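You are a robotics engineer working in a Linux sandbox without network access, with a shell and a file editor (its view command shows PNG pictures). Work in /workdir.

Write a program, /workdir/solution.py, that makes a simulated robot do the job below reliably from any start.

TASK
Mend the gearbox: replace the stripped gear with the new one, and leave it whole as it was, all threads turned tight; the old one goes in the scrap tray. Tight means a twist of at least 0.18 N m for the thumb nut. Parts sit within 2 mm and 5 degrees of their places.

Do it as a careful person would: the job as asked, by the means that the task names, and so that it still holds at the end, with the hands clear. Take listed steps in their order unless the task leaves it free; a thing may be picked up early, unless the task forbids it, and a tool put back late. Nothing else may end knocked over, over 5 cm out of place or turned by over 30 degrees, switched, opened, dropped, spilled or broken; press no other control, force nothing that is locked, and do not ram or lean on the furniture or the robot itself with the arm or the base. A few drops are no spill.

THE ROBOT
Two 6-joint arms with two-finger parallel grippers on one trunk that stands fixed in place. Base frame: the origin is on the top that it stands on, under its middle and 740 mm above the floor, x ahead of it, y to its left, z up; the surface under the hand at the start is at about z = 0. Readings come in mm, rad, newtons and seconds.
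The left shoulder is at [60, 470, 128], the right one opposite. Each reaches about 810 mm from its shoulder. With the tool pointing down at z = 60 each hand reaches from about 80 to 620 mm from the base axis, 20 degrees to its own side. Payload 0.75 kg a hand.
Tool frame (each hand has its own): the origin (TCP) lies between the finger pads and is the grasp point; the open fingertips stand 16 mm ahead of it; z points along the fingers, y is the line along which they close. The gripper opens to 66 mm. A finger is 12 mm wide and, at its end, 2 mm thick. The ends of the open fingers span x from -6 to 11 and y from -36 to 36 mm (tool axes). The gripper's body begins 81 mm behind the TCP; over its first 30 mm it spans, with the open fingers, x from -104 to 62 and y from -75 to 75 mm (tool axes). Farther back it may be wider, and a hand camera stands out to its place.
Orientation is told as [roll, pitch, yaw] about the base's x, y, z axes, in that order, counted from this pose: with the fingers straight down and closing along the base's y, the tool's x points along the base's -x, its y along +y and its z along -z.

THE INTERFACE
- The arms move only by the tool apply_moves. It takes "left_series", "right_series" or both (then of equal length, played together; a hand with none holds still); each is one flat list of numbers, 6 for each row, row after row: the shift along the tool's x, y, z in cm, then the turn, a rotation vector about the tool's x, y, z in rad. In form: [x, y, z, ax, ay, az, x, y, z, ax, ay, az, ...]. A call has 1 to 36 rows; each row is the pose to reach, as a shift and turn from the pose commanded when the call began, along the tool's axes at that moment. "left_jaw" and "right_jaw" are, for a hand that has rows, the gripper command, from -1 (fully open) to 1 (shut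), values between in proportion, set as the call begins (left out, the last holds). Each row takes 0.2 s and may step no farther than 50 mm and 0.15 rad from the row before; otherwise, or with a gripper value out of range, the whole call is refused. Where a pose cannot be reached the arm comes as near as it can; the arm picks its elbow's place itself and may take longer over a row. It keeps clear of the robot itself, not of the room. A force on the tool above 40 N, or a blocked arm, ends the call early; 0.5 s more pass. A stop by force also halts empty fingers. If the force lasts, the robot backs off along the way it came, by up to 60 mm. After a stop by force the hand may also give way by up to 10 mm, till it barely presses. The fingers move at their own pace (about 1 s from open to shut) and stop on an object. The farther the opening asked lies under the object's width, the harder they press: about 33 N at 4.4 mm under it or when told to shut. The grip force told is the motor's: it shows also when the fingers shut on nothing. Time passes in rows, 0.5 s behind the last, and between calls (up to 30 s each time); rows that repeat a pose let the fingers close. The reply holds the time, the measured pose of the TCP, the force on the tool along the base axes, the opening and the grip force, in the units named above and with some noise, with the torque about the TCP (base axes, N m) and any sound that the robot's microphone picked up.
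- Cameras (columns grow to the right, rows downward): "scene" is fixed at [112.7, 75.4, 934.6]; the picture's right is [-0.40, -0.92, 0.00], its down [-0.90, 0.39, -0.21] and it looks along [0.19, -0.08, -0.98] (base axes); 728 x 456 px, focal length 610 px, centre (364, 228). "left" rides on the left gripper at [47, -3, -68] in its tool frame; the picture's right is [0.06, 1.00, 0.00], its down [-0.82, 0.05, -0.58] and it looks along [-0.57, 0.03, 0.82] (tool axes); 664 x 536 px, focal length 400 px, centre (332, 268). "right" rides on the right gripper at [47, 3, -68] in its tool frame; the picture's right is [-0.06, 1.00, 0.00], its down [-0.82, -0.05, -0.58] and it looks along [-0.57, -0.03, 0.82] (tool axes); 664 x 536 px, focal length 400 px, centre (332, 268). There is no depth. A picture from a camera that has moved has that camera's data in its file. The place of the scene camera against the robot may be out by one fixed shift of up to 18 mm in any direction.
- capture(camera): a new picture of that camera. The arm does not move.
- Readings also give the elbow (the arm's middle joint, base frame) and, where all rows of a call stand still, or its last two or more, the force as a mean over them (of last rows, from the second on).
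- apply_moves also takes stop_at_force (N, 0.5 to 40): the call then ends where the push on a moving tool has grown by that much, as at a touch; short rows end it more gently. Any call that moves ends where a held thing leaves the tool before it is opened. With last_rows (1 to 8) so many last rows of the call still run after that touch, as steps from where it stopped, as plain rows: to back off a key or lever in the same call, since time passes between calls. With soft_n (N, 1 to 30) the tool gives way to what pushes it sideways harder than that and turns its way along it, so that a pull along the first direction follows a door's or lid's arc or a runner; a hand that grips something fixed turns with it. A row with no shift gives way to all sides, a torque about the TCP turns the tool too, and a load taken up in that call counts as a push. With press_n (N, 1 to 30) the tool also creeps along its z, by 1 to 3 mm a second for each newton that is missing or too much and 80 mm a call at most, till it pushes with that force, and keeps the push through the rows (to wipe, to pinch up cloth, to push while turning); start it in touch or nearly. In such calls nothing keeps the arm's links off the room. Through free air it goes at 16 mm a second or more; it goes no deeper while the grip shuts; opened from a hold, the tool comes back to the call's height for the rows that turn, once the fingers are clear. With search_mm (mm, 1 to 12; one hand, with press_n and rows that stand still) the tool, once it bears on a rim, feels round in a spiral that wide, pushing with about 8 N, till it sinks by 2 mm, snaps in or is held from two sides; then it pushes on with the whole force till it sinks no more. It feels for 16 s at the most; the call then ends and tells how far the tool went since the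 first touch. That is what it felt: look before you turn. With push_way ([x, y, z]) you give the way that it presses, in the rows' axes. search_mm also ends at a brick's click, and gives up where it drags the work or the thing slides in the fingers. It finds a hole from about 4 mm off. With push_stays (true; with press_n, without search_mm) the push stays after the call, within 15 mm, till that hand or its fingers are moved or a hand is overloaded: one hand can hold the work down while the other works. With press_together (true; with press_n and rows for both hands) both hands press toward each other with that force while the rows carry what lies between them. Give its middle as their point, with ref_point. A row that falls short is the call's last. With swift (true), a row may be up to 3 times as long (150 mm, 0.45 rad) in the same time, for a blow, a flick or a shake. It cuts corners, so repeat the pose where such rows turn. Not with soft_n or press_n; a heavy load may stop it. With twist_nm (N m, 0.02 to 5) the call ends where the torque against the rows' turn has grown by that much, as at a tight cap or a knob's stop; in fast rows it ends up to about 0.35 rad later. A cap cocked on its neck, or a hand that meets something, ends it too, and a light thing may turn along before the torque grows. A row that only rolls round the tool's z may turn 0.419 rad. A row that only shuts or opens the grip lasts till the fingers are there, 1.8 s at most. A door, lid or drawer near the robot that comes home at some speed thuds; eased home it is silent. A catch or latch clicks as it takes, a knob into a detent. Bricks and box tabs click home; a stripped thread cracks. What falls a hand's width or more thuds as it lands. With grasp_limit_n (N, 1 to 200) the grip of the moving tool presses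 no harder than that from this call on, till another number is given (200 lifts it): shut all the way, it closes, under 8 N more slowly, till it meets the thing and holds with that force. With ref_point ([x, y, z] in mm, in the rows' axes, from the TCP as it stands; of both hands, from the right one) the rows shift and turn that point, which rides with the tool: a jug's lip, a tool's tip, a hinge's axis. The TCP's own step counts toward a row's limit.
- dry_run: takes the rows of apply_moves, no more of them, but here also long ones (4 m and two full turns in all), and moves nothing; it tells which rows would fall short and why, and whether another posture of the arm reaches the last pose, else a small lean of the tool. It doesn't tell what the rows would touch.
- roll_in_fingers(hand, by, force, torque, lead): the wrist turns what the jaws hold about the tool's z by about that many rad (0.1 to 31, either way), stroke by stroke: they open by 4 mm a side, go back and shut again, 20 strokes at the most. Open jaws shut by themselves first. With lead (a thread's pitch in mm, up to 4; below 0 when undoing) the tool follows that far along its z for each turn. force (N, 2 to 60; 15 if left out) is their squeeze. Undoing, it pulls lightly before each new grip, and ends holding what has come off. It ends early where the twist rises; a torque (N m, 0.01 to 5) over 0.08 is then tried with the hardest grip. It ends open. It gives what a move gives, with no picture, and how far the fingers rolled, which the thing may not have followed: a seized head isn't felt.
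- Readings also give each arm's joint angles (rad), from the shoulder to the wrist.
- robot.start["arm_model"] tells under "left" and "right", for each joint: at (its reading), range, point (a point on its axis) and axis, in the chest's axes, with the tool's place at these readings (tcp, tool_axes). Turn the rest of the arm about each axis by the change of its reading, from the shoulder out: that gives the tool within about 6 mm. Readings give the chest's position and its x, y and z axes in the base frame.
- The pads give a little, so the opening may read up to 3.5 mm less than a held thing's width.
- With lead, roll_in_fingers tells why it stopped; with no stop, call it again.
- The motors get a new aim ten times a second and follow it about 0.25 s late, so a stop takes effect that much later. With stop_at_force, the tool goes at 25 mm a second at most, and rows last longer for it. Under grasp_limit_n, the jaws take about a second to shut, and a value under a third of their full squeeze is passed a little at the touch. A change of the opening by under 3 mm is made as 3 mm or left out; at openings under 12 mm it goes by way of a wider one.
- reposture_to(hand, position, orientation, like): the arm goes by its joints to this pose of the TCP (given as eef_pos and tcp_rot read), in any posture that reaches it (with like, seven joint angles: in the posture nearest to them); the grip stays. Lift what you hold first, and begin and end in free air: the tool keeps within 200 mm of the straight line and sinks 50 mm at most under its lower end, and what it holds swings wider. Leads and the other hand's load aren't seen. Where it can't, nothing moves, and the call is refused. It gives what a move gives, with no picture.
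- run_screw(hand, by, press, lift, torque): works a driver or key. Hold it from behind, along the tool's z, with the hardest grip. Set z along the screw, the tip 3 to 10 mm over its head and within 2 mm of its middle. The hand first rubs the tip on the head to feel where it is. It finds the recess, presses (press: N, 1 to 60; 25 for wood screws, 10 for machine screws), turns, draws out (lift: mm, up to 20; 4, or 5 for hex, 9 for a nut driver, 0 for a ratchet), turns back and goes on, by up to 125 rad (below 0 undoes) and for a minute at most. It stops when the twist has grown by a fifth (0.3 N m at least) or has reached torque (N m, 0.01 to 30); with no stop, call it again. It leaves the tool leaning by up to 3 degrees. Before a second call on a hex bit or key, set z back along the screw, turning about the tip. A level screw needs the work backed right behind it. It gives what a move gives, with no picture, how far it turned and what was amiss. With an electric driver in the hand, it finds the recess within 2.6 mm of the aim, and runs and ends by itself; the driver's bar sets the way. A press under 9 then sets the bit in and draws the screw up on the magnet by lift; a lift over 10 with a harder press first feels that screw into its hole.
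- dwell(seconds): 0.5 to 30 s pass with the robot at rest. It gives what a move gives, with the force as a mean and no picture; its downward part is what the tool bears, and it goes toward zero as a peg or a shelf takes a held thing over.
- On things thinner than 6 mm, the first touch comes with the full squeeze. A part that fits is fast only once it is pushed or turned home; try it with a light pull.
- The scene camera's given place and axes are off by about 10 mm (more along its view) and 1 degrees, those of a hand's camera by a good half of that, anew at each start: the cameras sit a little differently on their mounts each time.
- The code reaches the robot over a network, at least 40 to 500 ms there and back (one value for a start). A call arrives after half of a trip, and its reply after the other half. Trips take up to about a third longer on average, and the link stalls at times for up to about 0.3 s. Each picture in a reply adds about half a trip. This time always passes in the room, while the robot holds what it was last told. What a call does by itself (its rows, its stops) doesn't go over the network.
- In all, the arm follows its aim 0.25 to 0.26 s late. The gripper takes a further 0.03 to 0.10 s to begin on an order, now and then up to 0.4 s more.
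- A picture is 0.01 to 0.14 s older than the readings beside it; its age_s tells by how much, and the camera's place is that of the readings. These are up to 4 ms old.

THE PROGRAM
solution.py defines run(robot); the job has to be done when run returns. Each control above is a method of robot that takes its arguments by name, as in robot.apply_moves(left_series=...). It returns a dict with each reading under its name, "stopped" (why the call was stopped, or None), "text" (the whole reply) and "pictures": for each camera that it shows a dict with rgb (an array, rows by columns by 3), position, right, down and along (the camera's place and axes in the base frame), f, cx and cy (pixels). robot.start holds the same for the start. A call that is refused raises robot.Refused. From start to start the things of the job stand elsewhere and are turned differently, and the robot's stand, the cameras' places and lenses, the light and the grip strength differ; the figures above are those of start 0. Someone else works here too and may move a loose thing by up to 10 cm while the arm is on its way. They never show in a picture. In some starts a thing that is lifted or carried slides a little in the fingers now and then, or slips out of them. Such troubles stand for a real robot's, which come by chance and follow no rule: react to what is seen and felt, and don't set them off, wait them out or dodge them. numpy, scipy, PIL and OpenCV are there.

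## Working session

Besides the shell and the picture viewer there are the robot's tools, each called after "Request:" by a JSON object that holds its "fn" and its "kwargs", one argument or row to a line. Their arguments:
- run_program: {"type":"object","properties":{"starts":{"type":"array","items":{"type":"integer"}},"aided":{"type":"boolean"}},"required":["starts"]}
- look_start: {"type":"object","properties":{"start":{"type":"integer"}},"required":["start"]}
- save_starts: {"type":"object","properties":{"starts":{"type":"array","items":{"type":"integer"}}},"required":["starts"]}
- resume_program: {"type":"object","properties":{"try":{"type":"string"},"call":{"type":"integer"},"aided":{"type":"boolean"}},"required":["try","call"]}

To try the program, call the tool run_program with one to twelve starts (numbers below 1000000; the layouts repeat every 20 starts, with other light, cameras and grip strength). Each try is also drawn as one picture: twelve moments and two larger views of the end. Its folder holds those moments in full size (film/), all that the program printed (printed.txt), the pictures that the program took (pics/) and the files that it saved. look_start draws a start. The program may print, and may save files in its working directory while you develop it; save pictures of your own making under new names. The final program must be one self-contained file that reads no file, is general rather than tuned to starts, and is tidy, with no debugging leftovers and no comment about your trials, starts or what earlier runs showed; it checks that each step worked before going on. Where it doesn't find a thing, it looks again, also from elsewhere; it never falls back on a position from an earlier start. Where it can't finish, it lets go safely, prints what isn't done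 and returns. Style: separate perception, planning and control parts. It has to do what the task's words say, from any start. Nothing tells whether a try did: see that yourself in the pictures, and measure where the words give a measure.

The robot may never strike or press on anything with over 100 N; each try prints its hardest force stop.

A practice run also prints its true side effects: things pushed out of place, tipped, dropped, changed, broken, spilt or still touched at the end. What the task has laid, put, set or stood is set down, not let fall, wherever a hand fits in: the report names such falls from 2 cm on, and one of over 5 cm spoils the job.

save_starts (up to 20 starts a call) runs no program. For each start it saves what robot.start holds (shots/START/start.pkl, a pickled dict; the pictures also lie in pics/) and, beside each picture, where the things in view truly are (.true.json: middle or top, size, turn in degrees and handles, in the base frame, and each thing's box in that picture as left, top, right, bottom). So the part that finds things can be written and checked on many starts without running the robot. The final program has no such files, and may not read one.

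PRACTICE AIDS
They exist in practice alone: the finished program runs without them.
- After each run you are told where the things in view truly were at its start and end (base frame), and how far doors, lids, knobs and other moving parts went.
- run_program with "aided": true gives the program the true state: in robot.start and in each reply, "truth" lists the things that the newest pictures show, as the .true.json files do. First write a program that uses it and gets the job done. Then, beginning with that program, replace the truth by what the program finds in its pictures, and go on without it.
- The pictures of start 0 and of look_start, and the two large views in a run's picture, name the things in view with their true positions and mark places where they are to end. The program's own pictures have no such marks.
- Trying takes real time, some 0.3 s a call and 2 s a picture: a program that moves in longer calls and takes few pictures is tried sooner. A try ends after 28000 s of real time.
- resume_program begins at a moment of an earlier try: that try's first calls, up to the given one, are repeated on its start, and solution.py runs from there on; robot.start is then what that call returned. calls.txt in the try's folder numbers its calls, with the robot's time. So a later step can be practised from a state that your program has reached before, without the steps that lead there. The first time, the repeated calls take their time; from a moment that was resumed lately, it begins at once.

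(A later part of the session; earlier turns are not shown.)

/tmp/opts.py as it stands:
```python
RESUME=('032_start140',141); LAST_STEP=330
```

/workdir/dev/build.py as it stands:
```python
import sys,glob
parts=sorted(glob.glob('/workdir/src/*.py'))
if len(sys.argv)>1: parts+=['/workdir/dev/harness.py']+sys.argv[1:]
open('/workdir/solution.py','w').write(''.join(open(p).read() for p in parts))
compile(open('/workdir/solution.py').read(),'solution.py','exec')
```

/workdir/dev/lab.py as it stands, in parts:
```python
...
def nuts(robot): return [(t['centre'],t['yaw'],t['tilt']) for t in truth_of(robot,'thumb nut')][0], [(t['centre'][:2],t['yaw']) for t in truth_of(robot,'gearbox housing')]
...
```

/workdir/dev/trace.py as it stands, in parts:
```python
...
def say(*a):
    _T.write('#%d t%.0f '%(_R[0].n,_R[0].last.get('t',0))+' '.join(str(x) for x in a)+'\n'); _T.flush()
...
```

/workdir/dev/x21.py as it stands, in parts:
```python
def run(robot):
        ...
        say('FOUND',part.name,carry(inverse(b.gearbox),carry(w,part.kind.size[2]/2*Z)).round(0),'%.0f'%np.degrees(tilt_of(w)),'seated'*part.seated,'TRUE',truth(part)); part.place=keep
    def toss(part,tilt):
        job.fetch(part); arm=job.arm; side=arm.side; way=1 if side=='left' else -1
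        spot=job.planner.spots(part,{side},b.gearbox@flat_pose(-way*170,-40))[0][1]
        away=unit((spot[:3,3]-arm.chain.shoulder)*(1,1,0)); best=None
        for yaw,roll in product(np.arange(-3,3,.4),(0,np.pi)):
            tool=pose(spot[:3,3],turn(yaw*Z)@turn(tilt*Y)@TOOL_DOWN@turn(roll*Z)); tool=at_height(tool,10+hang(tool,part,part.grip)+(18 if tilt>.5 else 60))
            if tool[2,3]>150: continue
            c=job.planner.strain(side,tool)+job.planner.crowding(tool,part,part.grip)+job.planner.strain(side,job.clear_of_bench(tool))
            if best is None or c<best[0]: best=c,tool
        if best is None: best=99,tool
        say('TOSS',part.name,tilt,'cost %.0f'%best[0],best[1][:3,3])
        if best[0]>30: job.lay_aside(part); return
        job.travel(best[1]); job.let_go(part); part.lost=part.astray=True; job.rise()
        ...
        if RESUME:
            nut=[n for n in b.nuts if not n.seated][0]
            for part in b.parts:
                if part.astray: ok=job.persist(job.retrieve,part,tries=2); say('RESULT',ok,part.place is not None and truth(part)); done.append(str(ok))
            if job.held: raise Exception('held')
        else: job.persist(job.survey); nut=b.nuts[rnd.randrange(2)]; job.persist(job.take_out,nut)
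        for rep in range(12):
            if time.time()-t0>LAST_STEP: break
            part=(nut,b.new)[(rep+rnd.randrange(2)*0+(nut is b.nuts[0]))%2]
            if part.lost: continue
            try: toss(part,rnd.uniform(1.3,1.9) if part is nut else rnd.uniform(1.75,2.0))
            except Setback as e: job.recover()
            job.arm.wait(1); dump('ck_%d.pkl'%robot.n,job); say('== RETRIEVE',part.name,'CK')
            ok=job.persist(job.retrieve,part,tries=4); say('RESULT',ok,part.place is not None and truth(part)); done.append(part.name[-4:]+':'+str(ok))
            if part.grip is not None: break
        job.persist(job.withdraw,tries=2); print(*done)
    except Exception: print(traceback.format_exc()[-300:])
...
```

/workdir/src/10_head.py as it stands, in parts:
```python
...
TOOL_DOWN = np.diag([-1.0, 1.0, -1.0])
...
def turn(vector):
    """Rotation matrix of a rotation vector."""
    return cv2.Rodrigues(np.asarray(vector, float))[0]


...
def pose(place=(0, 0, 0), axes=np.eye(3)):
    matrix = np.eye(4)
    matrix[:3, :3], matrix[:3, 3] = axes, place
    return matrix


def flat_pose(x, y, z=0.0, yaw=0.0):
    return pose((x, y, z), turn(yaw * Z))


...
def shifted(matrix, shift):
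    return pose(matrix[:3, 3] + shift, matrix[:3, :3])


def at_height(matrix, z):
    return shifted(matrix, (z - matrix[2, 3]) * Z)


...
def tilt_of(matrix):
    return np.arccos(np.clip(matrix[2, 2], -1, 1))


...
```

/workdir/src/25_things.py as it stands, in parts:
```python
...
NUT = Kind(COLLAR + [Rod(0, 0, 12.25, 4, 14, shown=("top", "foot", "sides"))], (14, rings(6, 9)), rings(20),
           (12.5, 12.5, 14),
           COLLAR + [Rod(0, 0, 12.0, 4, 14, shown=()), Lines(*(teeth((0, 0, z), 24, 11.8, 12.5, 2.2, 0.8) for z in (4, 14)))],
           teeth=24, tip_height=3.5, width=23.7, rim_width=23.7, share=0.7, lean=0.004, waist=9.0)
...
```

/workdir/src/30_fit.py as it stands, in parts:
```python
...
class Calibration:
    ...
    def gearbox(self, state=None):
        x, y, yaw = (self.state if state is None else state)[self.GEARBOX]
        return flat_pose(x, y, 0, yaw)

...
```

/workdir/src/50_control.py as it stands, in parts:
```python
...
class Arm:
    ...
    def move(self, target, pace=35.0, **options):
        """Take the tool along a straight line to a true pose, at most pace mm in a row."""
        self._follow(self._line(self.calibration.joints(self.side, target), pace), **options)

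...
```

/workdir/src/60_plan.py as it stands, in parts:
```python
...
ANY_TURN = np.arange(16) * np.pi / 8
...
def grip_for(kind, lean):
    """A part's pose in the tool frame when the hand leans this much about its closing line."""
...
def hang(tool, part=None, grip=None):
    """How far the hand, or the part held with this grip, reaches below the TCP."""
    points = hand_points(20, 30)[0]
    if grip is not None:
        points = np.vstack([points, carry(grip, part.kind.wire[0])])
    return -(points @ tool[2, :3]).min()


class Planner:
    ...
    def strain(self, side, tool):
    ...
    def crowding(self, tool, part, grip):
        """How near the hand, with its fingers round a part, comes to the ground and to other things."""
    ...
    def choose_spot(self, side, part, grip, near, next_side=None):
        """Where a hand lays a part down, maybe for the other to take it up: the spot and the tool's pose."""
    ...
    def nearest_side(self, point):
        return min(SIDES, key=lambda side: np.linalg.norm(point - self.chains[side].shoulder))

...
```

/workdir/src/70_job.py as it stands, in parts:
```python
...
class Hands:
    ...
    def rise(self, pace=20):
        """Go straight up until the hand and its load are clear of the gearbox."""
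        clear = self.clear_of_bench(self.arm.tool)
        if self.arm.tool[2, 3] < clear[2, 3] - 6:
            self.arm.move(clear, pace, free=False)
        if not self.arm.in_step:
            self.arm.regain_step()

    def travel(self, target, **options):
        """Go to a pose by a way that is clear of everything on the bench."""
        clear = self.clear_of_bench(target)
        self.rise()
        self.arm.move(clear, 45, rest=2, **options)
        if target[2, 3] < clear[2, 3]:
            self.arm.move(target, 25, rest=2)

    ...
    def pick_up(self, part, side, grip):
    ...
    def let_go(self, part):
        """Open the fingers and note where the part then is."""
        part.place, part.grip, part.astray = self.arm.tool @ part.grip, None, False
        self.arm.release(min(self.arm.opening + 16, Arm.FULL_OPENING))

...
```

```bash
cd /workdir; cut -c1-170 runs/034_start140/trace.txt | sed -n '/FOUND/,$p' | grep -av "see_gearbox" | head -75; ls runs/034_start140/i_*.jpg | tr '\n' ' '
```

```text
#154 t323 FOUND right nut [187. -58.  18.] 180  TRUE (array([183., -54.,  17.]), 180)
#154 t323   choose_rescue right nut = right [-0.   0.   3.5]
#154 t323 > pick_up right nut right [-0.   0.   3.5]
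#157 t338   fit_part  right nut [ 217.3 -130.2   24.9]  = [ 217.  -130.9   26.3] [0.83 n163 c0 d(-0.6 0.3 -1.5|0.0 0.0)]
#159 t341   fit_part  right nut [ 217.  -130.9   26.3]  = [ 216.9 -130.5   24.8] [0.89 n217 c1 d(0.2 -0.3 1.5|0.1 0.1)]
#160 t344   settle 0 0.46 stretch 386
#165 t355   fit_part  right nut [ 215.9 -131.2  136. ]  = [ 215.8 -130.7  135.4] [0.85 n171 c1 d(0.2 -0.4 0.7|0.0 0.0)]
#165 t355 > lay_aside right nut
#165 t355 > hand_over right nut
#167 t364   fit_part  right nut [290.9   3.6 281.5]  = [291.1   3.9 281.5] [0.85 n171 c0 d(0.1 -0.2 0.3|-0.4 -0.2)]
#169 t370   fit_part  right nut [291.1   3.9 281.5]  = [291.1   5.6 281.3] [0.98 n115 c0 d(0.2 0.1 1.7|1.5 -1.4)]
#171 t373   fit_part  right nut [291.1   5.6 281.3]  = [291.    5.4 280.9] [0.92 n173 c0 d(0.3 0.2 -0.2|-2.3 -0.0)]
#178 t384   settle 6 0.94 stretch 367
#185 t398   fit_part  right nut [290.2   5.4 280.9]  = [290.1   4.7 281.8] [0.98 n126 c2 d(-0.8 -0.2 -0.7|0.5 0.8)]
#185 t398   choose_spot left right nut [ 0.8 -0.  20.2] [290.1   4.7 281.8] None = [352. 237.  10.] [352.5 236.8  30.2]
#188 t408   fit_part  right nut [352.2 237.7  34.8]  = [352.3 237.7  34.7] [0.99 n126 c0 d(0.1 0.1 -0.1|0.2 -0.1)]
#189 t411 > let_go right nut
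#193 t416   fit_part  right nut [352.2 237.1  10.8]  = [351.8 237.1  11.6] [0.99 n173 c0 d(-0.4 -0.2 0.9|0.0 -0.0)]
#193 t416 RESULT True (array([-201.,   14.,   17.]), 0)
#193 t416   choose_grasp right nut None = left [ 0.   0.  19.5] None
#193 t416 > pick_up right nut left [ 0.   0.  19.5]
#197 t422   fit_part  right nut [351.8 237.1  11.6]  = [351.2 236.9  13.1] [0.90 n116 c0 d(-0.4 -0.5 1.5|-0.0 -0.0)]
#199 t425   fit_part  right nut [351.2 236.9  13.1]  = [351.7 237.1  12. ] [0.98 n172 c0 d(0.3 0.5 -1.1|-0.0 -0.0)]
#203 t432   settle 3 0.53 stretch 387
#207 t438   fit_part  right nut [351.4 236.4 123.4]  = [351.6 236.1 122.8] [0.99 n122 c1 d(0.4 -0.2 -0.6|0.0 0.2)]
#207 t438 TOSS right nut 1.8905151679387333 cost 2 [352.   237.   145.32]
#209 t449 > let_go right nut
#213 t454 == RETRIEVE right nut CK
#213 t454 > find right nut
#220 t477 > examine right nut 
#226 t496   fit_part  right nut [314.7 171.   25. ]  = [315.7 171.6  25.5] [0.93 n162 c1 d(0.3 -1.2 -0.5|-0.9 -0.2)]
#226 t496   fit_part  right nut [314.7 171.   25. ]  = [314.6 171.9  25.8] [0.92 n162 c1 d(-0.8 -0.5 -0.9|0.1 1.1)]
#226 t496   fit_part  right nut [314.7 171.   25. ]  = [314.5 170.7  25.4] [0.81 n138 c1 d(0.1 0.3 -0.5|1.0 -0.3)]
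#226 t496   see_astray  right nut [313.7 170.1  16.3] = True
#226 t496 FOUND right nut [-126.  -15.   18.] 180  TRUE (array([-129.,  -11.,   17.]), 180)
#226 t496   choose_rescue right nut = left [4.6 0.  2.7]
#226 t496 > pick_up right nut left [4.6 0.  2.7]
#229 t509   fit_part  right nut [314.7 171.   25. ]  = [316.1 172.8  27.7] [0.91 n162 c1 d(-0.4 -2.3 -2.7|-0.0 0.0)]
#231 t512   fit_part  right nut [316.1 172.8  27.7]  = [315.9 172.9  26.6] [0.91 n207 c0 d(-0.2 0.1 1.0|-0.2 0.0)]
#232 t515   settle 0 0.46 stretch 330
#237 t526   fit_part  right nut [315.5 184.  137.1]  = [315.6 183.9 135.9] [0.73 n134 c1 d(0.2 0.1 1.2|0.1 0.1)]
#237 t526 > lay_aside right nut
#237 t526 > hand_over right nut
#239 t536   fit_part  right nut [285.6  -1.7 278.8]  = [285.7  -2.1 278.6] [0.71 n134 c0 d(0.0 0.2 0.4|0.2 0.2)]
#241 t542   fit_part  right nut [285.7  -2.1 278.6]  = [285.5  -2.3 278.7] [0.96 n116 c1 d(0.3 0.1 0.1|1.0 5.4)]
#243 t545   fit_part  right nut [285.5  -2.3 278.7]  = [285.2  -4.3 279.9] [0.91 n173 c2 d(1.4 -0.6 1.7|0.7 -4.8)]
#250 t555   settle 6 0.86 stretch 457
#257 t569   fit_part  right nut [285.4  -4.1 280.1]  = [285.6  -4.8 280.1] [0.98 n119 c1 d(0.2 0.1 0.7|-0.5 -1.0)]
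#257 t569   choose_spot right right nut [ 0.3 -0.2 18.4] [285.6  -4.8 280.1] None = [ 214. -123.   10.] [ 213.8 -123.2   28.4]
#260 t578   fit_part  right nut [ 215.  -123.5   34. ]  = [ 214.8 -123.4   34.5] [0.99 n120 c0 d(-0.1 -0.2 0.5|-0.1 0.5)]
#261 t582 > let_go right nut
#265 t587   fit_part  right nut [ 214.5 -122.9    9.5]  = [ 214.2 -123.4   10.7] [0.93 n117 c0 d(0.5 -0.3 1.2|0.0 0.0)]
#265 t587 RESULT True (array([178., -58.,  17.]), 0)
#265 t587 > recover
runs/034_start140/i_143.jpg runs/034_start140/i_145.jpg runs/034_start140/i_148.jpg runs/034_start140/i_150.jpg runs/034_start140/i_152.jpg runs/034_start140/i_154.jpg runs/034_start140/i_157.jpg runs/034_start140/i_159.jpg runs/034_start140/i_165.jpg runs/034_start140/i_167.jpg runs/034_start140/i_169.jpg runs/034_start140/i_171.jpg runs/034_start140/i_185.jpg runs/034_start140/i_188.jpg runs/034_start140/i_193.jpg runs/034_start140/i_197.jpg runs/034_start140/i_199.jpg runs/034_start140/i_207.jpg runs/034_start140/i_215.jpg runs/034_start140/i_217.jpg runs/034_start140/i_220.jpg runs/034_start140/i_222.jpg runs/034_start140/i_224.jpg runs/034_start140/i_226.jpg runs/034_start140/i_229.jpg runs/034_start140/i_231.jpg runs/034_start140/i_237.jpg runs/034_start140/i_239.jpg runs/034_start140/i_241.jpg runs/034_start140/i_243.jpg runs/034_start140/i_257.jpg runs/034_start140/i_260.jpg runs/034_start140/i_265.jpg 
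```

```bash
cd /workdir; python3 - <<'E'
p='/workdir/dev/x21.py'; s=open(p).read()
s=s.replace("""    def toss(part,tilt):
""","""    def side_lay(part):
        side=job.planner.nearest_side(part.place[:3,3]); job.pick_up(part,side,grip_for(NUT,0.6)); way=1 if side=='left' else -1
        spot,tool=job.planner.choose_spot(side,part,grip_for(NUT,-0.25),b.gearbox@flat_pose(-way*170,-40))
        best=None
        for sg,k in product((1,-1),ANY_TURN):
            t=pose(spot[:3,3],turn(k*Z)@turn(sg*0.85*Y)@TOOL_DOWN); t=at_height(t,11+hang(t,part,part.grip))
            if tilt_of(t@part.grip)>1.2:
                c=job.planner.strain(side,t)+job.planner.crowding(t,part,part.grip)
                if best is None or c<best[0]: best=c,t
        say('TOSS side','cost %.0f'%best[0],best[1][:3,3]); job.travel(shifted(best[1],15*Z)); job.arm.move(best[1],4,free=False); job.let_go(part); part.lost=part.astray=True; job.rise()
    def toss(part,tilt):
        if part is nut and rnd.random()<.7: return side_lay(part)
""")
s=s.replace("part=(nut,b.new)[(rep+rnd.randrange(2)*0+(nut is b.nuts[0]))%2]","part=(nut,b.new)[(rep+(nut is b.nuts[0]))%2]")
open(p,'w').write(s)
E
echo "RESUME=None; LAST_STEP=1300" > /tmp/opts.py; python3 dev/build.py /tmp/opts.py dev/trace.py dev/drops.py dev/x21.py
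```

```text
(no output)
```

Request:
{"fn": "run_program", "kwargs": {
  "starts": [146,148,153,154,155],
  "aided": true
}}

```text
start 146: the program ran to its end; ended at 1313 s after 521 calls; force stops 0; side effects: none; picture: runs/035_start146/film.png
truly, at the start (base frame, mm): gearbox housing middle [349.0, 84.0, 58.0], turned -86.0 degrees; new gear middle [285.0, 346.0, 20.0], turned 165.0 degrees; blue gear middle [331.0, 94.0, 65.0], turned -86.0 degrees; red gear middle [334.0, 55.0, 73.0], turned -86.0 degrees; bridge bar middle [332.0, 93.0, 89.0], turned -86.0 degrees; thumb nut middle [326.0, 187.0, 100.0], turned -86.0 degrees; thumb nut middle [337.0, 0.0, 100.0], turned -86.0 degrees; stripped gear middle [329.0, 132.0, 57.0], turned -86.0 degrees; scrap top [312.0, -187.0, 14.0], turned -91.0 degrees; scrap tray middle [312.0, -187.0, 23.0], turned -91.0 degrees; repair board middle [319.0, 81.0, 9.0], turned -91.0 degrees; gearbox leaflet middle [594.0, 133.0, 133.0], turned -94.0 degrees; duster middle [375.0, -421.0, 16.0], its own corners [[297.0, -471.0, 1.0], [269.0, -394.0, 10.0], [463.0, -411.0, 1.0], [377.0, -510.0, 4.0]], 30% lying open
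truly, at the end (base frame, mm): gearbox housing middle [349.0, 84.0, 58.0], turned -86.0 degrees; new gear middle [337.0, 294.0, 20.0], turned 12.0 degrees; blue gear middle [331.0, 94.0, 65.0], turned -86.0 degrees; red gear middle [334.0, 55.0, 73.0], turned -86.0 degrees; bridge bar middle [332.0, 93.0, 89.0], turned -86.0 degrees; thumb nut middle [230.0, 241.0, 17.0], turned 24.0 degrees; thumb nut middle [337.0, 0.0, 100.0], turned -86.0 degrees; stripped gear middle [329.0, 132.0, 57.0], turned -86.0 degrees; scrap top [312.0, -187.0, 14.0], turned -91.0 degrees; duster middle [375.0, -421.0, 16.0], its own corners [[297.0, -471.0, 1.0], [269.0, -394.0, 10.0], [463.0, -411.0, 1.0], [377.0, -510.0, 4.0]], 30% lying open; scrap tray middle [312.0, -187.0, 23.0], turned -91.0 degrees; orange club t-shirt middle [355.0, 619.0, 39.0], its own corners (two of the hem, then the upper outer ends) [[360.0, 700.0, 6.0], [378.0, 624.0, 5.0], [257.0, 603.0, 5.0], [428.0, 680.0, 7.0]], the middle of its top edge [303.0, 526.0, 6.0], 17% lying open; laundry tub middle [345.0, 628.0, 45.0], turned -180.0 degrees; repair board middle [319.0, 81.0, 9.0], turned -91.0 degrees
gear:True  nut:True gear:True  nut:True gear:True  nut:True gear:True
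real 1333 s

start 148: the program ran to its end; ended at 1459 s after 623 calls; force stops 0; side effects: none; picture: runs/035_start148/film.png
truly, at the start (base frame, mm): gearbox housing middle [403.0, 30.0, 58.0], turned -83.0 degrees; new gear middle [326.0, 271.0, 24.0], turned -166.0 degrees; blue gear middle [385.0, 38.0, 65.0], turned -83.0 degrees; red gear middle [390.0, -1.0, 73.0], turned -83.0 degrees; bridge bar middle [385.0, 38.0, 89.0], turned -83.0 degrees; thumb nut middle [374.0, 131.0, 100.0], turned -83.0 degrees; thumb nut middle [397.0, -55.0, 100.0], turned -83.0 degrees; stripped gear middle [381.0, 77.0, 57.0], turned -83.0 degrees; scrap top [374.0, -221.0, 14.0], turned -91.0 degrees; scrap tray middle [374.0, -221.0, 23.0], turned -91.0 degrees; repair board middle [379.0, 47.0, 9.0], turned -91.0 degrees; gearbox leaflet middle [640.0, 49.0, 133.0], turned -89.0 degrees; duster middle [424.0, -471.0, 16.0], its own corners [[346.0, -521.0, 1.0], [319.0, -445.0, 10.0], [513.0, -461.0, 1.0], [427.0, -560.0, 4.0]], 30% lying open
truly, at the end (base frame, mm): gearbox housing middle [403.0, 30.0, 57.0], turned -83.0 degrees; new gear middle [391.0, 239.0, 20.0], turned 115.0 degrees; blue gear middle [385.0, 38.0, 65.0], turned -83.0 degrees; red gear middle [390.0, -1.0, 73.0], turned -83.0 degrees; bridge bar middle [385.0, 38.0, 89.0], turned -83.0 degrees; thumb nut middle [374.0, 131.0, 100.0], turned -83.0 degrees; thumb nut middle [304.0, 210.0, 17.0], turned -48.0 degrees; stripped gear middle [381.0, 77.0, 57.0], turned -83.0 degrees; scrap top [374.0, -222.0, 14.0], turned -91.0 degrees; duster middle [424.0, -471.0, 16.0], its own corners [[346.0, -521.0, 1.0], [319.0, -445.0, 10.0], [513.0, -461.0, 1.0], [427.0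, -560.0, 4.0]], 30% lying open; scrap tray middle [374.0, -222.0, 23.0], turned -91.0 degrees; orange club t-shirt middle [400.0, 563.0, 39.0], its own corners (two of the hem, then the upper outer ends) [[405.0, 644.0, 6.0], [423.0, 568.0, 5.0], [302.0, 547.0, 5.0], [473.0, 624.0, 7.0]], the middle of its top edge [348.0, 471.0, 6.0], 17% lying open; laundry tub middle [390.0, 572.0, 45.0], turned 180.0 degrees; repair board middle [379.0, 47.0, 9.0], turned -91.0 degrees
Setback: the part slipped out of the fingers.
 nut:True gear:True  nut:True gear:True  nut:True gear:True  nut:True gear:True  nut:True gear:True
real 1427 s

start 153: the program ran to its end; ended at 342 s after 190 calls; force stops 0; side effects: none; picture: runs/035_start153/film.png
truly, at the start (base frame, mm): gearbox housing middle [303.0, 25.0, 58.0], turned -91.0 degrees; new gear middle [284.0, 361.0, 20.0], turned 14.0 degrees; blue gear middle [286.0, 35.0, 65.0], turned -91.0 degrees; red gear middle [286.0, -4.0, 73.0], turned -91.0 degrees; bridge bar middle [286.0, 35.0, 89.0], turned -91.0 degrees; thumb nut middle [287.0, 129.0, 100.0], turned -91.0 degrees; thumb nut middle [285.0, -59.0, 100.0], turned -91.0 degrees; stripped gear middle [287.0, 74.0, 57.0], turned -91.0 degrees; scrap top [331.0, -174.0, 14.0], turned -87.0 degrees; scrap tray middle [331.0, -174.0, 23.0], turned -87.0 degrees; repair board middle [316.0, 94.0, 9.0], turned -87.0 degrees; gearbox leaflet middle [606.0, 87.0, 133.0], turned -93.0 degrees; duster middle [375.0, -421.0, 16.0], its own corners [[297.0, -471.0, 1.0], [269.0, -394.0, 10.0], [463.0, -411.0, 1.0], [377.0, -510.0, 4.0]], 30% lying open
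truly, at the end (base frame, mm): gearbox housing middle [303.0, 25.0, 58.0], turned -91.0 degrees; new gear middle [222.0, 140.0, 41.0], turned 104.0 degrees; blue gear middle [286.0, 35.0, 65.0], turned -91.0 degrees; red gear middle [286.0, -4.0, 73.0], turned -91.0 degrees; bridge bar middle [286.0, 35.0, 89.0], turned -91.0 degrees; thumb nut middle [303.0, 287.0, 17.0], turned -116.0 degrees; thumb nut middle [285.0, -59.0, 100.0], turned -91.0 degrees; stripped gear middle [287.0, 74.0, 57.0], turned -91.0 degrees; scrap top [331.0, -174.0, 14.0], turned -87.0 degrees; repair board middle [316.0, 94.0, 9.0], turned -87.0 degrees; duster middle [375.0, -421.0, 16.0], its own corners [[297.0, -471.0, 1.0], [269.0, -394.0, 10.0], [463.0, -411.0, 1.0], [377.0, -510.0, 4.0]], 30% lying open; scrap tray middle [331.0, -174.0, 23.0], turned -87.0 degrees
Setback: the left arm refused a move (row 1 steps farther than a row can; nothing moved).
Setback: the left arm refused a move (row 1 steps farther than a row can; nothing moved).
Setback: the left arm refused a move (row 1 steps farther than a row can; nothing moved).
Setback: the left arm refused a move (row 1 steps farther than a row can; nothing moved).
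^^^^^^^^^^^^^^^
                like=numbers(like))
                ^^^^^^^^^^^^^^^^^^^
  File "solution.py", line 1215, in _order
    raise Setback(f"the {self.side} arm refused a move ({refusal})") from refusal
<run_path>.Setback: the left arm refused a move (it found no way there; nothing moved)

real 368 s

start 154: the program ran to its end; ended at 1260 s after 584 calls; force stops 0; side effects: none; picture: runs/035_start154/film.png
truly, at the start (base frame, mm): gearbox housing middle [334.0, 0.0, 58.0], turned -77.0 degrees; new gear middle [348.0, 266.0, 20.0], turned 136.0 degrees; blue gear middle [316.0, 6.0, 65.0], turned -77.0 degrees; red gear middle [325.0, -32.0, 73.0], turned -77.0 degrees; bridge bar middle [316.0, 6.0, 89.0], turned -77.0 degrees; thumb nut middle [295.0, 98.0, 100.0], turned -77.0 degrees; thumb nut middle [337.0, -86.0, 100.0], turned -77.0 degrees; stripped gear middle [307.0, 44.0, 57.0], turned -77.0 degrees; scrap top [373.0, -234.0, 14.0], turned -89.0 degrees; repair board middle [368.0, 34.0, 9.0], turned -89.0 degrees; scrap tray middle [373.0, -234.0, 23.0], turned -89.0 degrees; gearbox leaflet middle [643.0, 41.0, 133.0], turned -85.0 degrees; duster middle [424.0, -521.0, 16.0], its own corners [[346.0, -571.0, 1.0], [319.0, -495.0, 10.0], [513.0, -511.0, 1.0], [427.0, -610.0, 4.0]], 30% lying open
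truly, at the end (base frame, mm): gearbox housing middle [334.0, 0.0, 58.0], turned -77.0 degrees; new gear middle [269.0, 278.0, 20.0], turned 130.0 degrees; blue gear middle [316.0, 6.0, 65.0], turned -77.0 degrees; red gear middle [325.0, -32.0, 73.0], turned -77.0 degrees; bridge bar middle [316.0, 6.0, 89.0], turned -77.0 degrees; thumb nut middle [277.0, 206.0, 17.0], turned 104.0 degrees; thumb nut middle [337.0, -86.0, 100.0], turned -77.0 degrees; stripped gear middle [308.0, 44.0, 57.0], turned -77.0 degrees; scrap top [373.0, -234.0, 14.0], turned -89.0 degrees; orange club t-shirt middle [401.0, 513.0, 39.0], its own corners (two of the hem, then the upper outer ends) [[405.0, 593.0, 6.0], [423.0, 518.0, 5.0], [302.0, 496.0, 5.0], [474.0, 573.0, 7.0]], the middle of its top edge [348.0, 421.0, 6.0], 17% lying open; scrap tray middle [373.0, -234.0, 23.0], turned -89.0 degrees; laundry tub middle [391.0, 521.0, 45.0], turned -180.0 degrees; duster middle [424.0, -521.0, 16.0], its own corners [[346.0, -571.0, 1.0], [319.0, -495.0, 10.0], [513.0, -511.0, 1.0], [427.0, -610.0, 4.0]], 30% lying open; repair board middle [368.0, 34.0, 9.0], turned -89.0 degrees
gear:True  nut:True gear:True  nut:True gear:True  nut:True gear:True  nut:True gear:True  nut:True
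real 1363 s

start 155: the program ran to its end; ended at 1327 s after 532 calls; force stops 0; side effects: none; picture: runs/035_start155/film.png
truly, at the start (base frame, mm): gearbox housing middle [395.0, -9.0, 58.0], turned -117.0 degrees; new gear middle [336.0, 261.0, 20.0], turned 65.0 degrees; blue gear middle [385.0, 8.0, 65.0], turned -117.0 degrees; red gear middle [367.0, -27.0, 73.0], turned -117.0 degrees; bridge bar middle [385.0, 8.0, 89.0], turned -117.0 degrees; thumb nut middle [427.0, 92.0, 100.0], turned -117.0 degrees; thumb nut middle [342.0, -76.0, 100.0], turned -117.0 degrees; stripped gear middle [402.0, 43.0, 57.0], turned -117.0 degrees; scrap top [369.0, -223.0, 14.0], turned -89.0 degrees; scrap tray middle [369.0, -223.0, 23.0], turned -89.0 degrees; repair board middle [365.0, 45.0, 9.0], turned -89.0 degrees; gearbox leaflet middle [655.0, 61.0, 133.0], turned -87.0 degrees; duster middle [425.0, -471.0, 16.0], its own corners [[347.0, -521.0, 1.0], [319.0, -444.0, 10.0], [513.0, -461.0, 1.0], [427.0, -560.0, 4.0]], 30% lying open
truly, at the end (base frame, mm): gearbox housing middle [395.0, -9.0, 58.0], turned -117.0 degrees; new gear middle [334.0, 170.0, 20.0], turned 103.0 degrees; blue gear middle [385.0, 8.0, 65.0], turned -117.0 degrees; red gear middle [367.0, -27.0, 73.0], turned -117.0 degrees; bridge bar middle [385.0, 8.0, 89.0], turned -117.0 degrees; thumb nut middle [391.0, 209.0, 17.0], turned 46.0 degrees; stripped gear middle [402.0, 42.0, 57.0], turned -117.0 degrees; scrap top [369.0, -223.0, 14.0], turned -89.0 degrees; scrap tray middle [369.0, -223.0, 23.0], turned -89.0 degrees; duster middle [425.0, -471.0, 16.0], its own corners [[347.0, -521.0, 1.0], [319.0, -444.0, 10.0], [513.0, -461.0,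 1.0], [427.0, -560.0, 4.0]], 30% lying open; laundry tub middle [390.0, 572.0, 45.0], turned -180.0 degrees; repair board middle [365.0, 45.0, 9.0], turned -89.0 degrees
gear:True  nut:True gear:True  nut:True gear:True  nut:True gear:True  nut:True
real 1308 s
```

```bash
cd /workdir; ls; ls runs | tail -12; wc -l src/*
```

```text
dev
pics
runs
shots
solution.py
src
start0
031_start135
032_start140
032_start141
032_start144
032_start149
033_start140
034_start140
035_start146
035_start148
035_start153
035_start154
035_start155
   193 src/10_head.py
   165 src/20_shapes.py
   148 src/25_things.py
   350 src/30_fit.py
   262 src/40_bench.py
   219 src/50_control.py
   248 src/60_plan.py
   536 src/70_job.py
  2121 total
```

```bash
cd /workdir; cat src/50_control.py
```

```text
# =====================================================================
# Control
# =====================================================================

class Setback(Exception):
    """A step did not work."""


def numbers(values):
    return [round(float(v), 5) for v in np.ravel(values)]


class Slack:
    """Where soft joints come to rest: off their command by sag, and short of it by friction.

    What the sag model leaves over, and the friction, are learnt from each free move.
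    """
    SAG = np.array([0, 42, 32, 35, 0, 0]) * 1e-6        # rad for each mm of lever
    FRICTION = np.array([5, 13, 8, 2, 3, 7]) * 1e-3

    def __init__(self):
        self.offset, self.friction = np.zeros(6), self.FRICTION.copy()
        self.doubt = np.array([spread(0.4 * f, 0.3 * f) for f in self.FRICTION])

    def middle(self, rates):
        return self.offset - self.SAG * rates[2]

    def learn(self, lag, way, travel):
        """Take in each joint's lag behind its middle after it was driven this way (0: not driven)."""
        for j, friction in enumerate(self.FRICTION):
            self.doubt[j] += spread(0.2 * friction, 0.12 * friction) * min(0.02 + travel / 150, 1.0)
            sense = np.array([1.0, -way[j]])
            surprise = lag[j] + way[j] * self.friction[j]
            if way[j] and abs(surprise) < friction + 0.006:
                gain = self.doubt[j] @ sense / (sense @ self.doubt[j] @ sense + 0.001 ** 2)
                self.offset[j] += gain[0] * surprise
                self.friction[j] = np.clip(self.friction[j] + gain[1] * surprise, 0.3 * friction, 2.5 * friction)
                self.doubt[j] -= np.outer(gain, sense @ self.doubt[j])


class Arm:
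    """One arm, steered by where its tool truly is, with commands that allow for the joints' slack."""
    WEIGHTS = np.array([1, 1, 0.6, 45, 45, 60])         # what a miss in each direction counts, in mm
    LEVERS = np.array([420, 420, 380, 200, 200, 60])    # how far each joint moves the tool, roughly
    FULL_OPENING = 66.0

    def __init__(self, robot, side, calibration):
        self.robot, self.side, self.calibration = robot, side, calibration
        self.chain, self.slack = calibration.chains[side], Slack()
        self.joints = self.chain.at.copy()
        self.load = None        # the opening to be read while something is held
        self._read(robot.start)
        self._lose_step()

    @property
    def tool(self):
        return self.calibration.tool(self.side, self.joints)

    @property
    def opening(self):
        return self.reply[self.side + "_gripper_width"]

    @property
    def twist(self):
        """The torque that resists a forward roll of the tool."""
        return -float(self.tool[:3, 2] @ self.reply[self.side + "_ft_torque"])

    @property
    def roll_angle(self):
        return self.joints[5] * self.chain.roll_way

    def holds(self, width):
        return abs(self.opening - width) < 4

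    def _read(self, reply):
        before, self.reply = self.joints, reply
        seed = np.array(reply[self.side + "_joint angles"])[self.chain.used]
        self.joints = self.chain.solve(read_pose(reply, self.side), seed)
        self.calibration.arm_moved(self.side, np.abs(self.joints - before) @ self.LEVERS)

    def _command_for(self, goal, way):
        return goal + way * self.slack.friction - self.slack.middle(self.chain.forward(goal)[1])

    def _aim_for(self, goal, way=0):
        return self.chain.forward(self._command_for(goal, way))[0]

    def _lose_step(self):
        """The aim is no longer known exactly; go on from a guess."""
        self.aim, self.in_step = self.chain.forward(self.joints)[0], False

    def _order(self, control, **arguments):
        try:
            self._read(control(**arguments))
        except self.robot.Refused as refusal:
            raise Setback(f"the {self.side} arm refused a move ({refusal})") from refusal

    def regain_step(self):
        """In free air, give the aim anew in absolute terms."""
        aim, like = self._aim_for(self.joints), np.zeros(7)
        like[self.chain.used] = self.joints
        values = numbers(pose_numbers(aim))
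        self._order(self.robot.reposture_to, hand=self.side, position=values[:3], orientation=values[3:],
                    like=numbers(like))
        self.aim, self.in_step = aim, True

    def _send(self, rows, opening=None, **options):
        """Play rows (mm and rad) from the present aim; tell whether they all ran."""
        order = {self.side + "_series": numbers(np.array(rows) / (10, 10, 10, 1, 1, 1)), **options}
        if opening is not None:
            order[self.side + "_jaw"] = float(np.clip(1 - 2 * opening / self.FULL_OPENING, -1, 1))
        self._order(self.robot.apply_moves, **order)
        self.aim = self.aim @ change(rows[-1])
        stopped = self.reply["stopped"]
        if stopped or "out of reach" in self.reply["text"]:
            self._lose_step()
        if self.load and not self.holds(self.load):
            raise Setback("the part slipped out of the fingers")
        if stopped and "twist_nm" not in options:
            raise Setback(f"the {self.side} arm was stopped: {stopped}")
        return not stopped

    def _play(self, aims, **options):
        path = []
        for before, aim in zip([self.aim] + aims, aims):
            step = change_between(before, aim)
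            count = int(max(np.linalg.norm(step[:3]) / 48, np.linalg.norm(step[3:]) / 0.145)) + 1
            path += [before @ change(step * k / count) for k in range(1, count + 1)]
        return all(self._send([change_between(self.aim, aim) for aim in path[first:first + 36]], **options)
                   for first in range(0, len(path), 36))

    def _line(self, goal, pace):
        """Readings along a straight line to the goal's readings, easing in and out."""
        start, end = self.chain.forward(self.joints)[0], self.chain.forward(goal)[0]
        length = np.linalg.norm(end[:3, 3] - start[:3, 3])
        swing = max(np.abs(goal - self.joints).max(), np.linalg.norm(change_between(start, end)[3:]))
        count = int(np.ceil(1.4 * max(length / pace, swing / 0.125) + 1e-6))
        path = []
        for time in np.arange(1, count + 1) / count:
            share = 0.2 * time + 0.8 * time * time * (3 - 2 * time)
            seed = self.joints + share * (goal - self.joints)
            place = start[:3, 3] + share * (end[:3, 3] - start[:3, 3])
            path.append(self.chain.solve(pose(place, self.chain.forward(seed)[0][:3, :3]), seed))
        return path

    def _follow(self, path, free=True, rest=1, **options):
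        """Drive the joints along a path of readings. In free air, learn from where they end."""
        start, anchor, way, aims = self.joints, self.joints.copy(), np.zeros(6), []
        for joints in path:
            driven = np.abs(joints - anchor) * self.LEVERS > 0.25
            way[driven], anchor[driven] = np.sign(joints - anchor)[driven], joints[driven]
            aims.append(self._aim_for(np.where(way, joints, anchor), way))
        if self._play(aims + aims[-1:] * rest, **options) and free and self.in_step:
            lag = self.joints - np.where(way, path[-1], anchor) - way * self.slack.friction
            pushed = np.where(way, way, -np.sign(lag) * (np.abs(lag) > self.slack.friction))
            self.slack.learn(lag, pushed, np.abs(self.joints - start) @ self.LEVERS)

    def move(self, target, pace=35.0, **options):
        """Take the tool along a straight line to a true pose, at most pace mm in a row."""
        self._follow(self._line(self.calibration.joints(self.side, target), pace), **options)

    def nudge(self, target, **options):
        """Make a small correction, with the wrist alone where that does about as well."""
        rates = self.chain.forward(self.joints)[1] * self.WEIGHTS[:, None]
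        wanted = rates @ (self.calibration.joints(self.side, target, self.joints) - self.joints)
        choices = []
        for large in product((False, True), repeat=3):
            used, step = np.array([*large, True, True, True]), np.zeros(6)
            step[used] = np.linalg.lstsq(rates[:, used], wanted, rcond=None)[0]
            choices.append((np.sum((rates @ step - wanted) ** 2) + 0.3 * sum(large), step))
        step = min(choices, key=lambda choice: choice[0])[1]
        self._follow([self.joints + step] * 2, **options)

    def miss(self, target):
        """By how much the tool is off a true pose, turns counted as mm."""
        step = adjoint(pose(axes=target[:3, :3])) @ change_between(target, self.tool)
        return np.linalg.norm(step * self.WEIGHTS)

    def settle(self, target, within=0.7, tries=6):
        """In free air, close in on a true pose."""
        for _ in range(tries):
            if self.miss(target) < within:
                break
            self.nudge(target)

    def relax(self, **options):
        """Stop pushing: aim for where the tool is."""
        self._play([self._aim_for(self.joints)], **options)

    def wait(self, rows=5, **options):
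        self._send([np.zeros(6)] * rows, **options)

    def grasp(self, width):
        self.relax()
        self.wait(4, opening=0)
        if not self.holds(width):
            raise Setback(f"the fingers closed to {self.opening:.1f} mm, not to {width:.1f} mm")
        self.load = self.opening

    def release(self, opening):
        self.load = None
        if self.in_step:
            self.relax()
        self.wait(3, opening=opening)
        if not self.in_step:
            self.regain_step()

    def roll(self, angle, advance=0.0, pace=0.4, **options):
        """Turn the hand about its own axis and advance it along that axis; tell whether it turned all the way."""
        count = int(np.ceil(abs(angle) / pace))
        rows = [np.r_[0, 0, advance, 0, 0, angle] * k / count for k in range(1, count + 1)]
        return self._send([np.r_[row[:5], wrapped(row[5])] for row in rows], **options)

    def look(self):
        picture = Picture(self.robot.capture(camera=self.side)["pictures"][self.side], self.side, self.joints)
        picture.camera = self.calibration.camera(self.side, self.joints)
        picture.cover_fingers(self.calibration.mount(self.side), self.opening)
        return picture
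```

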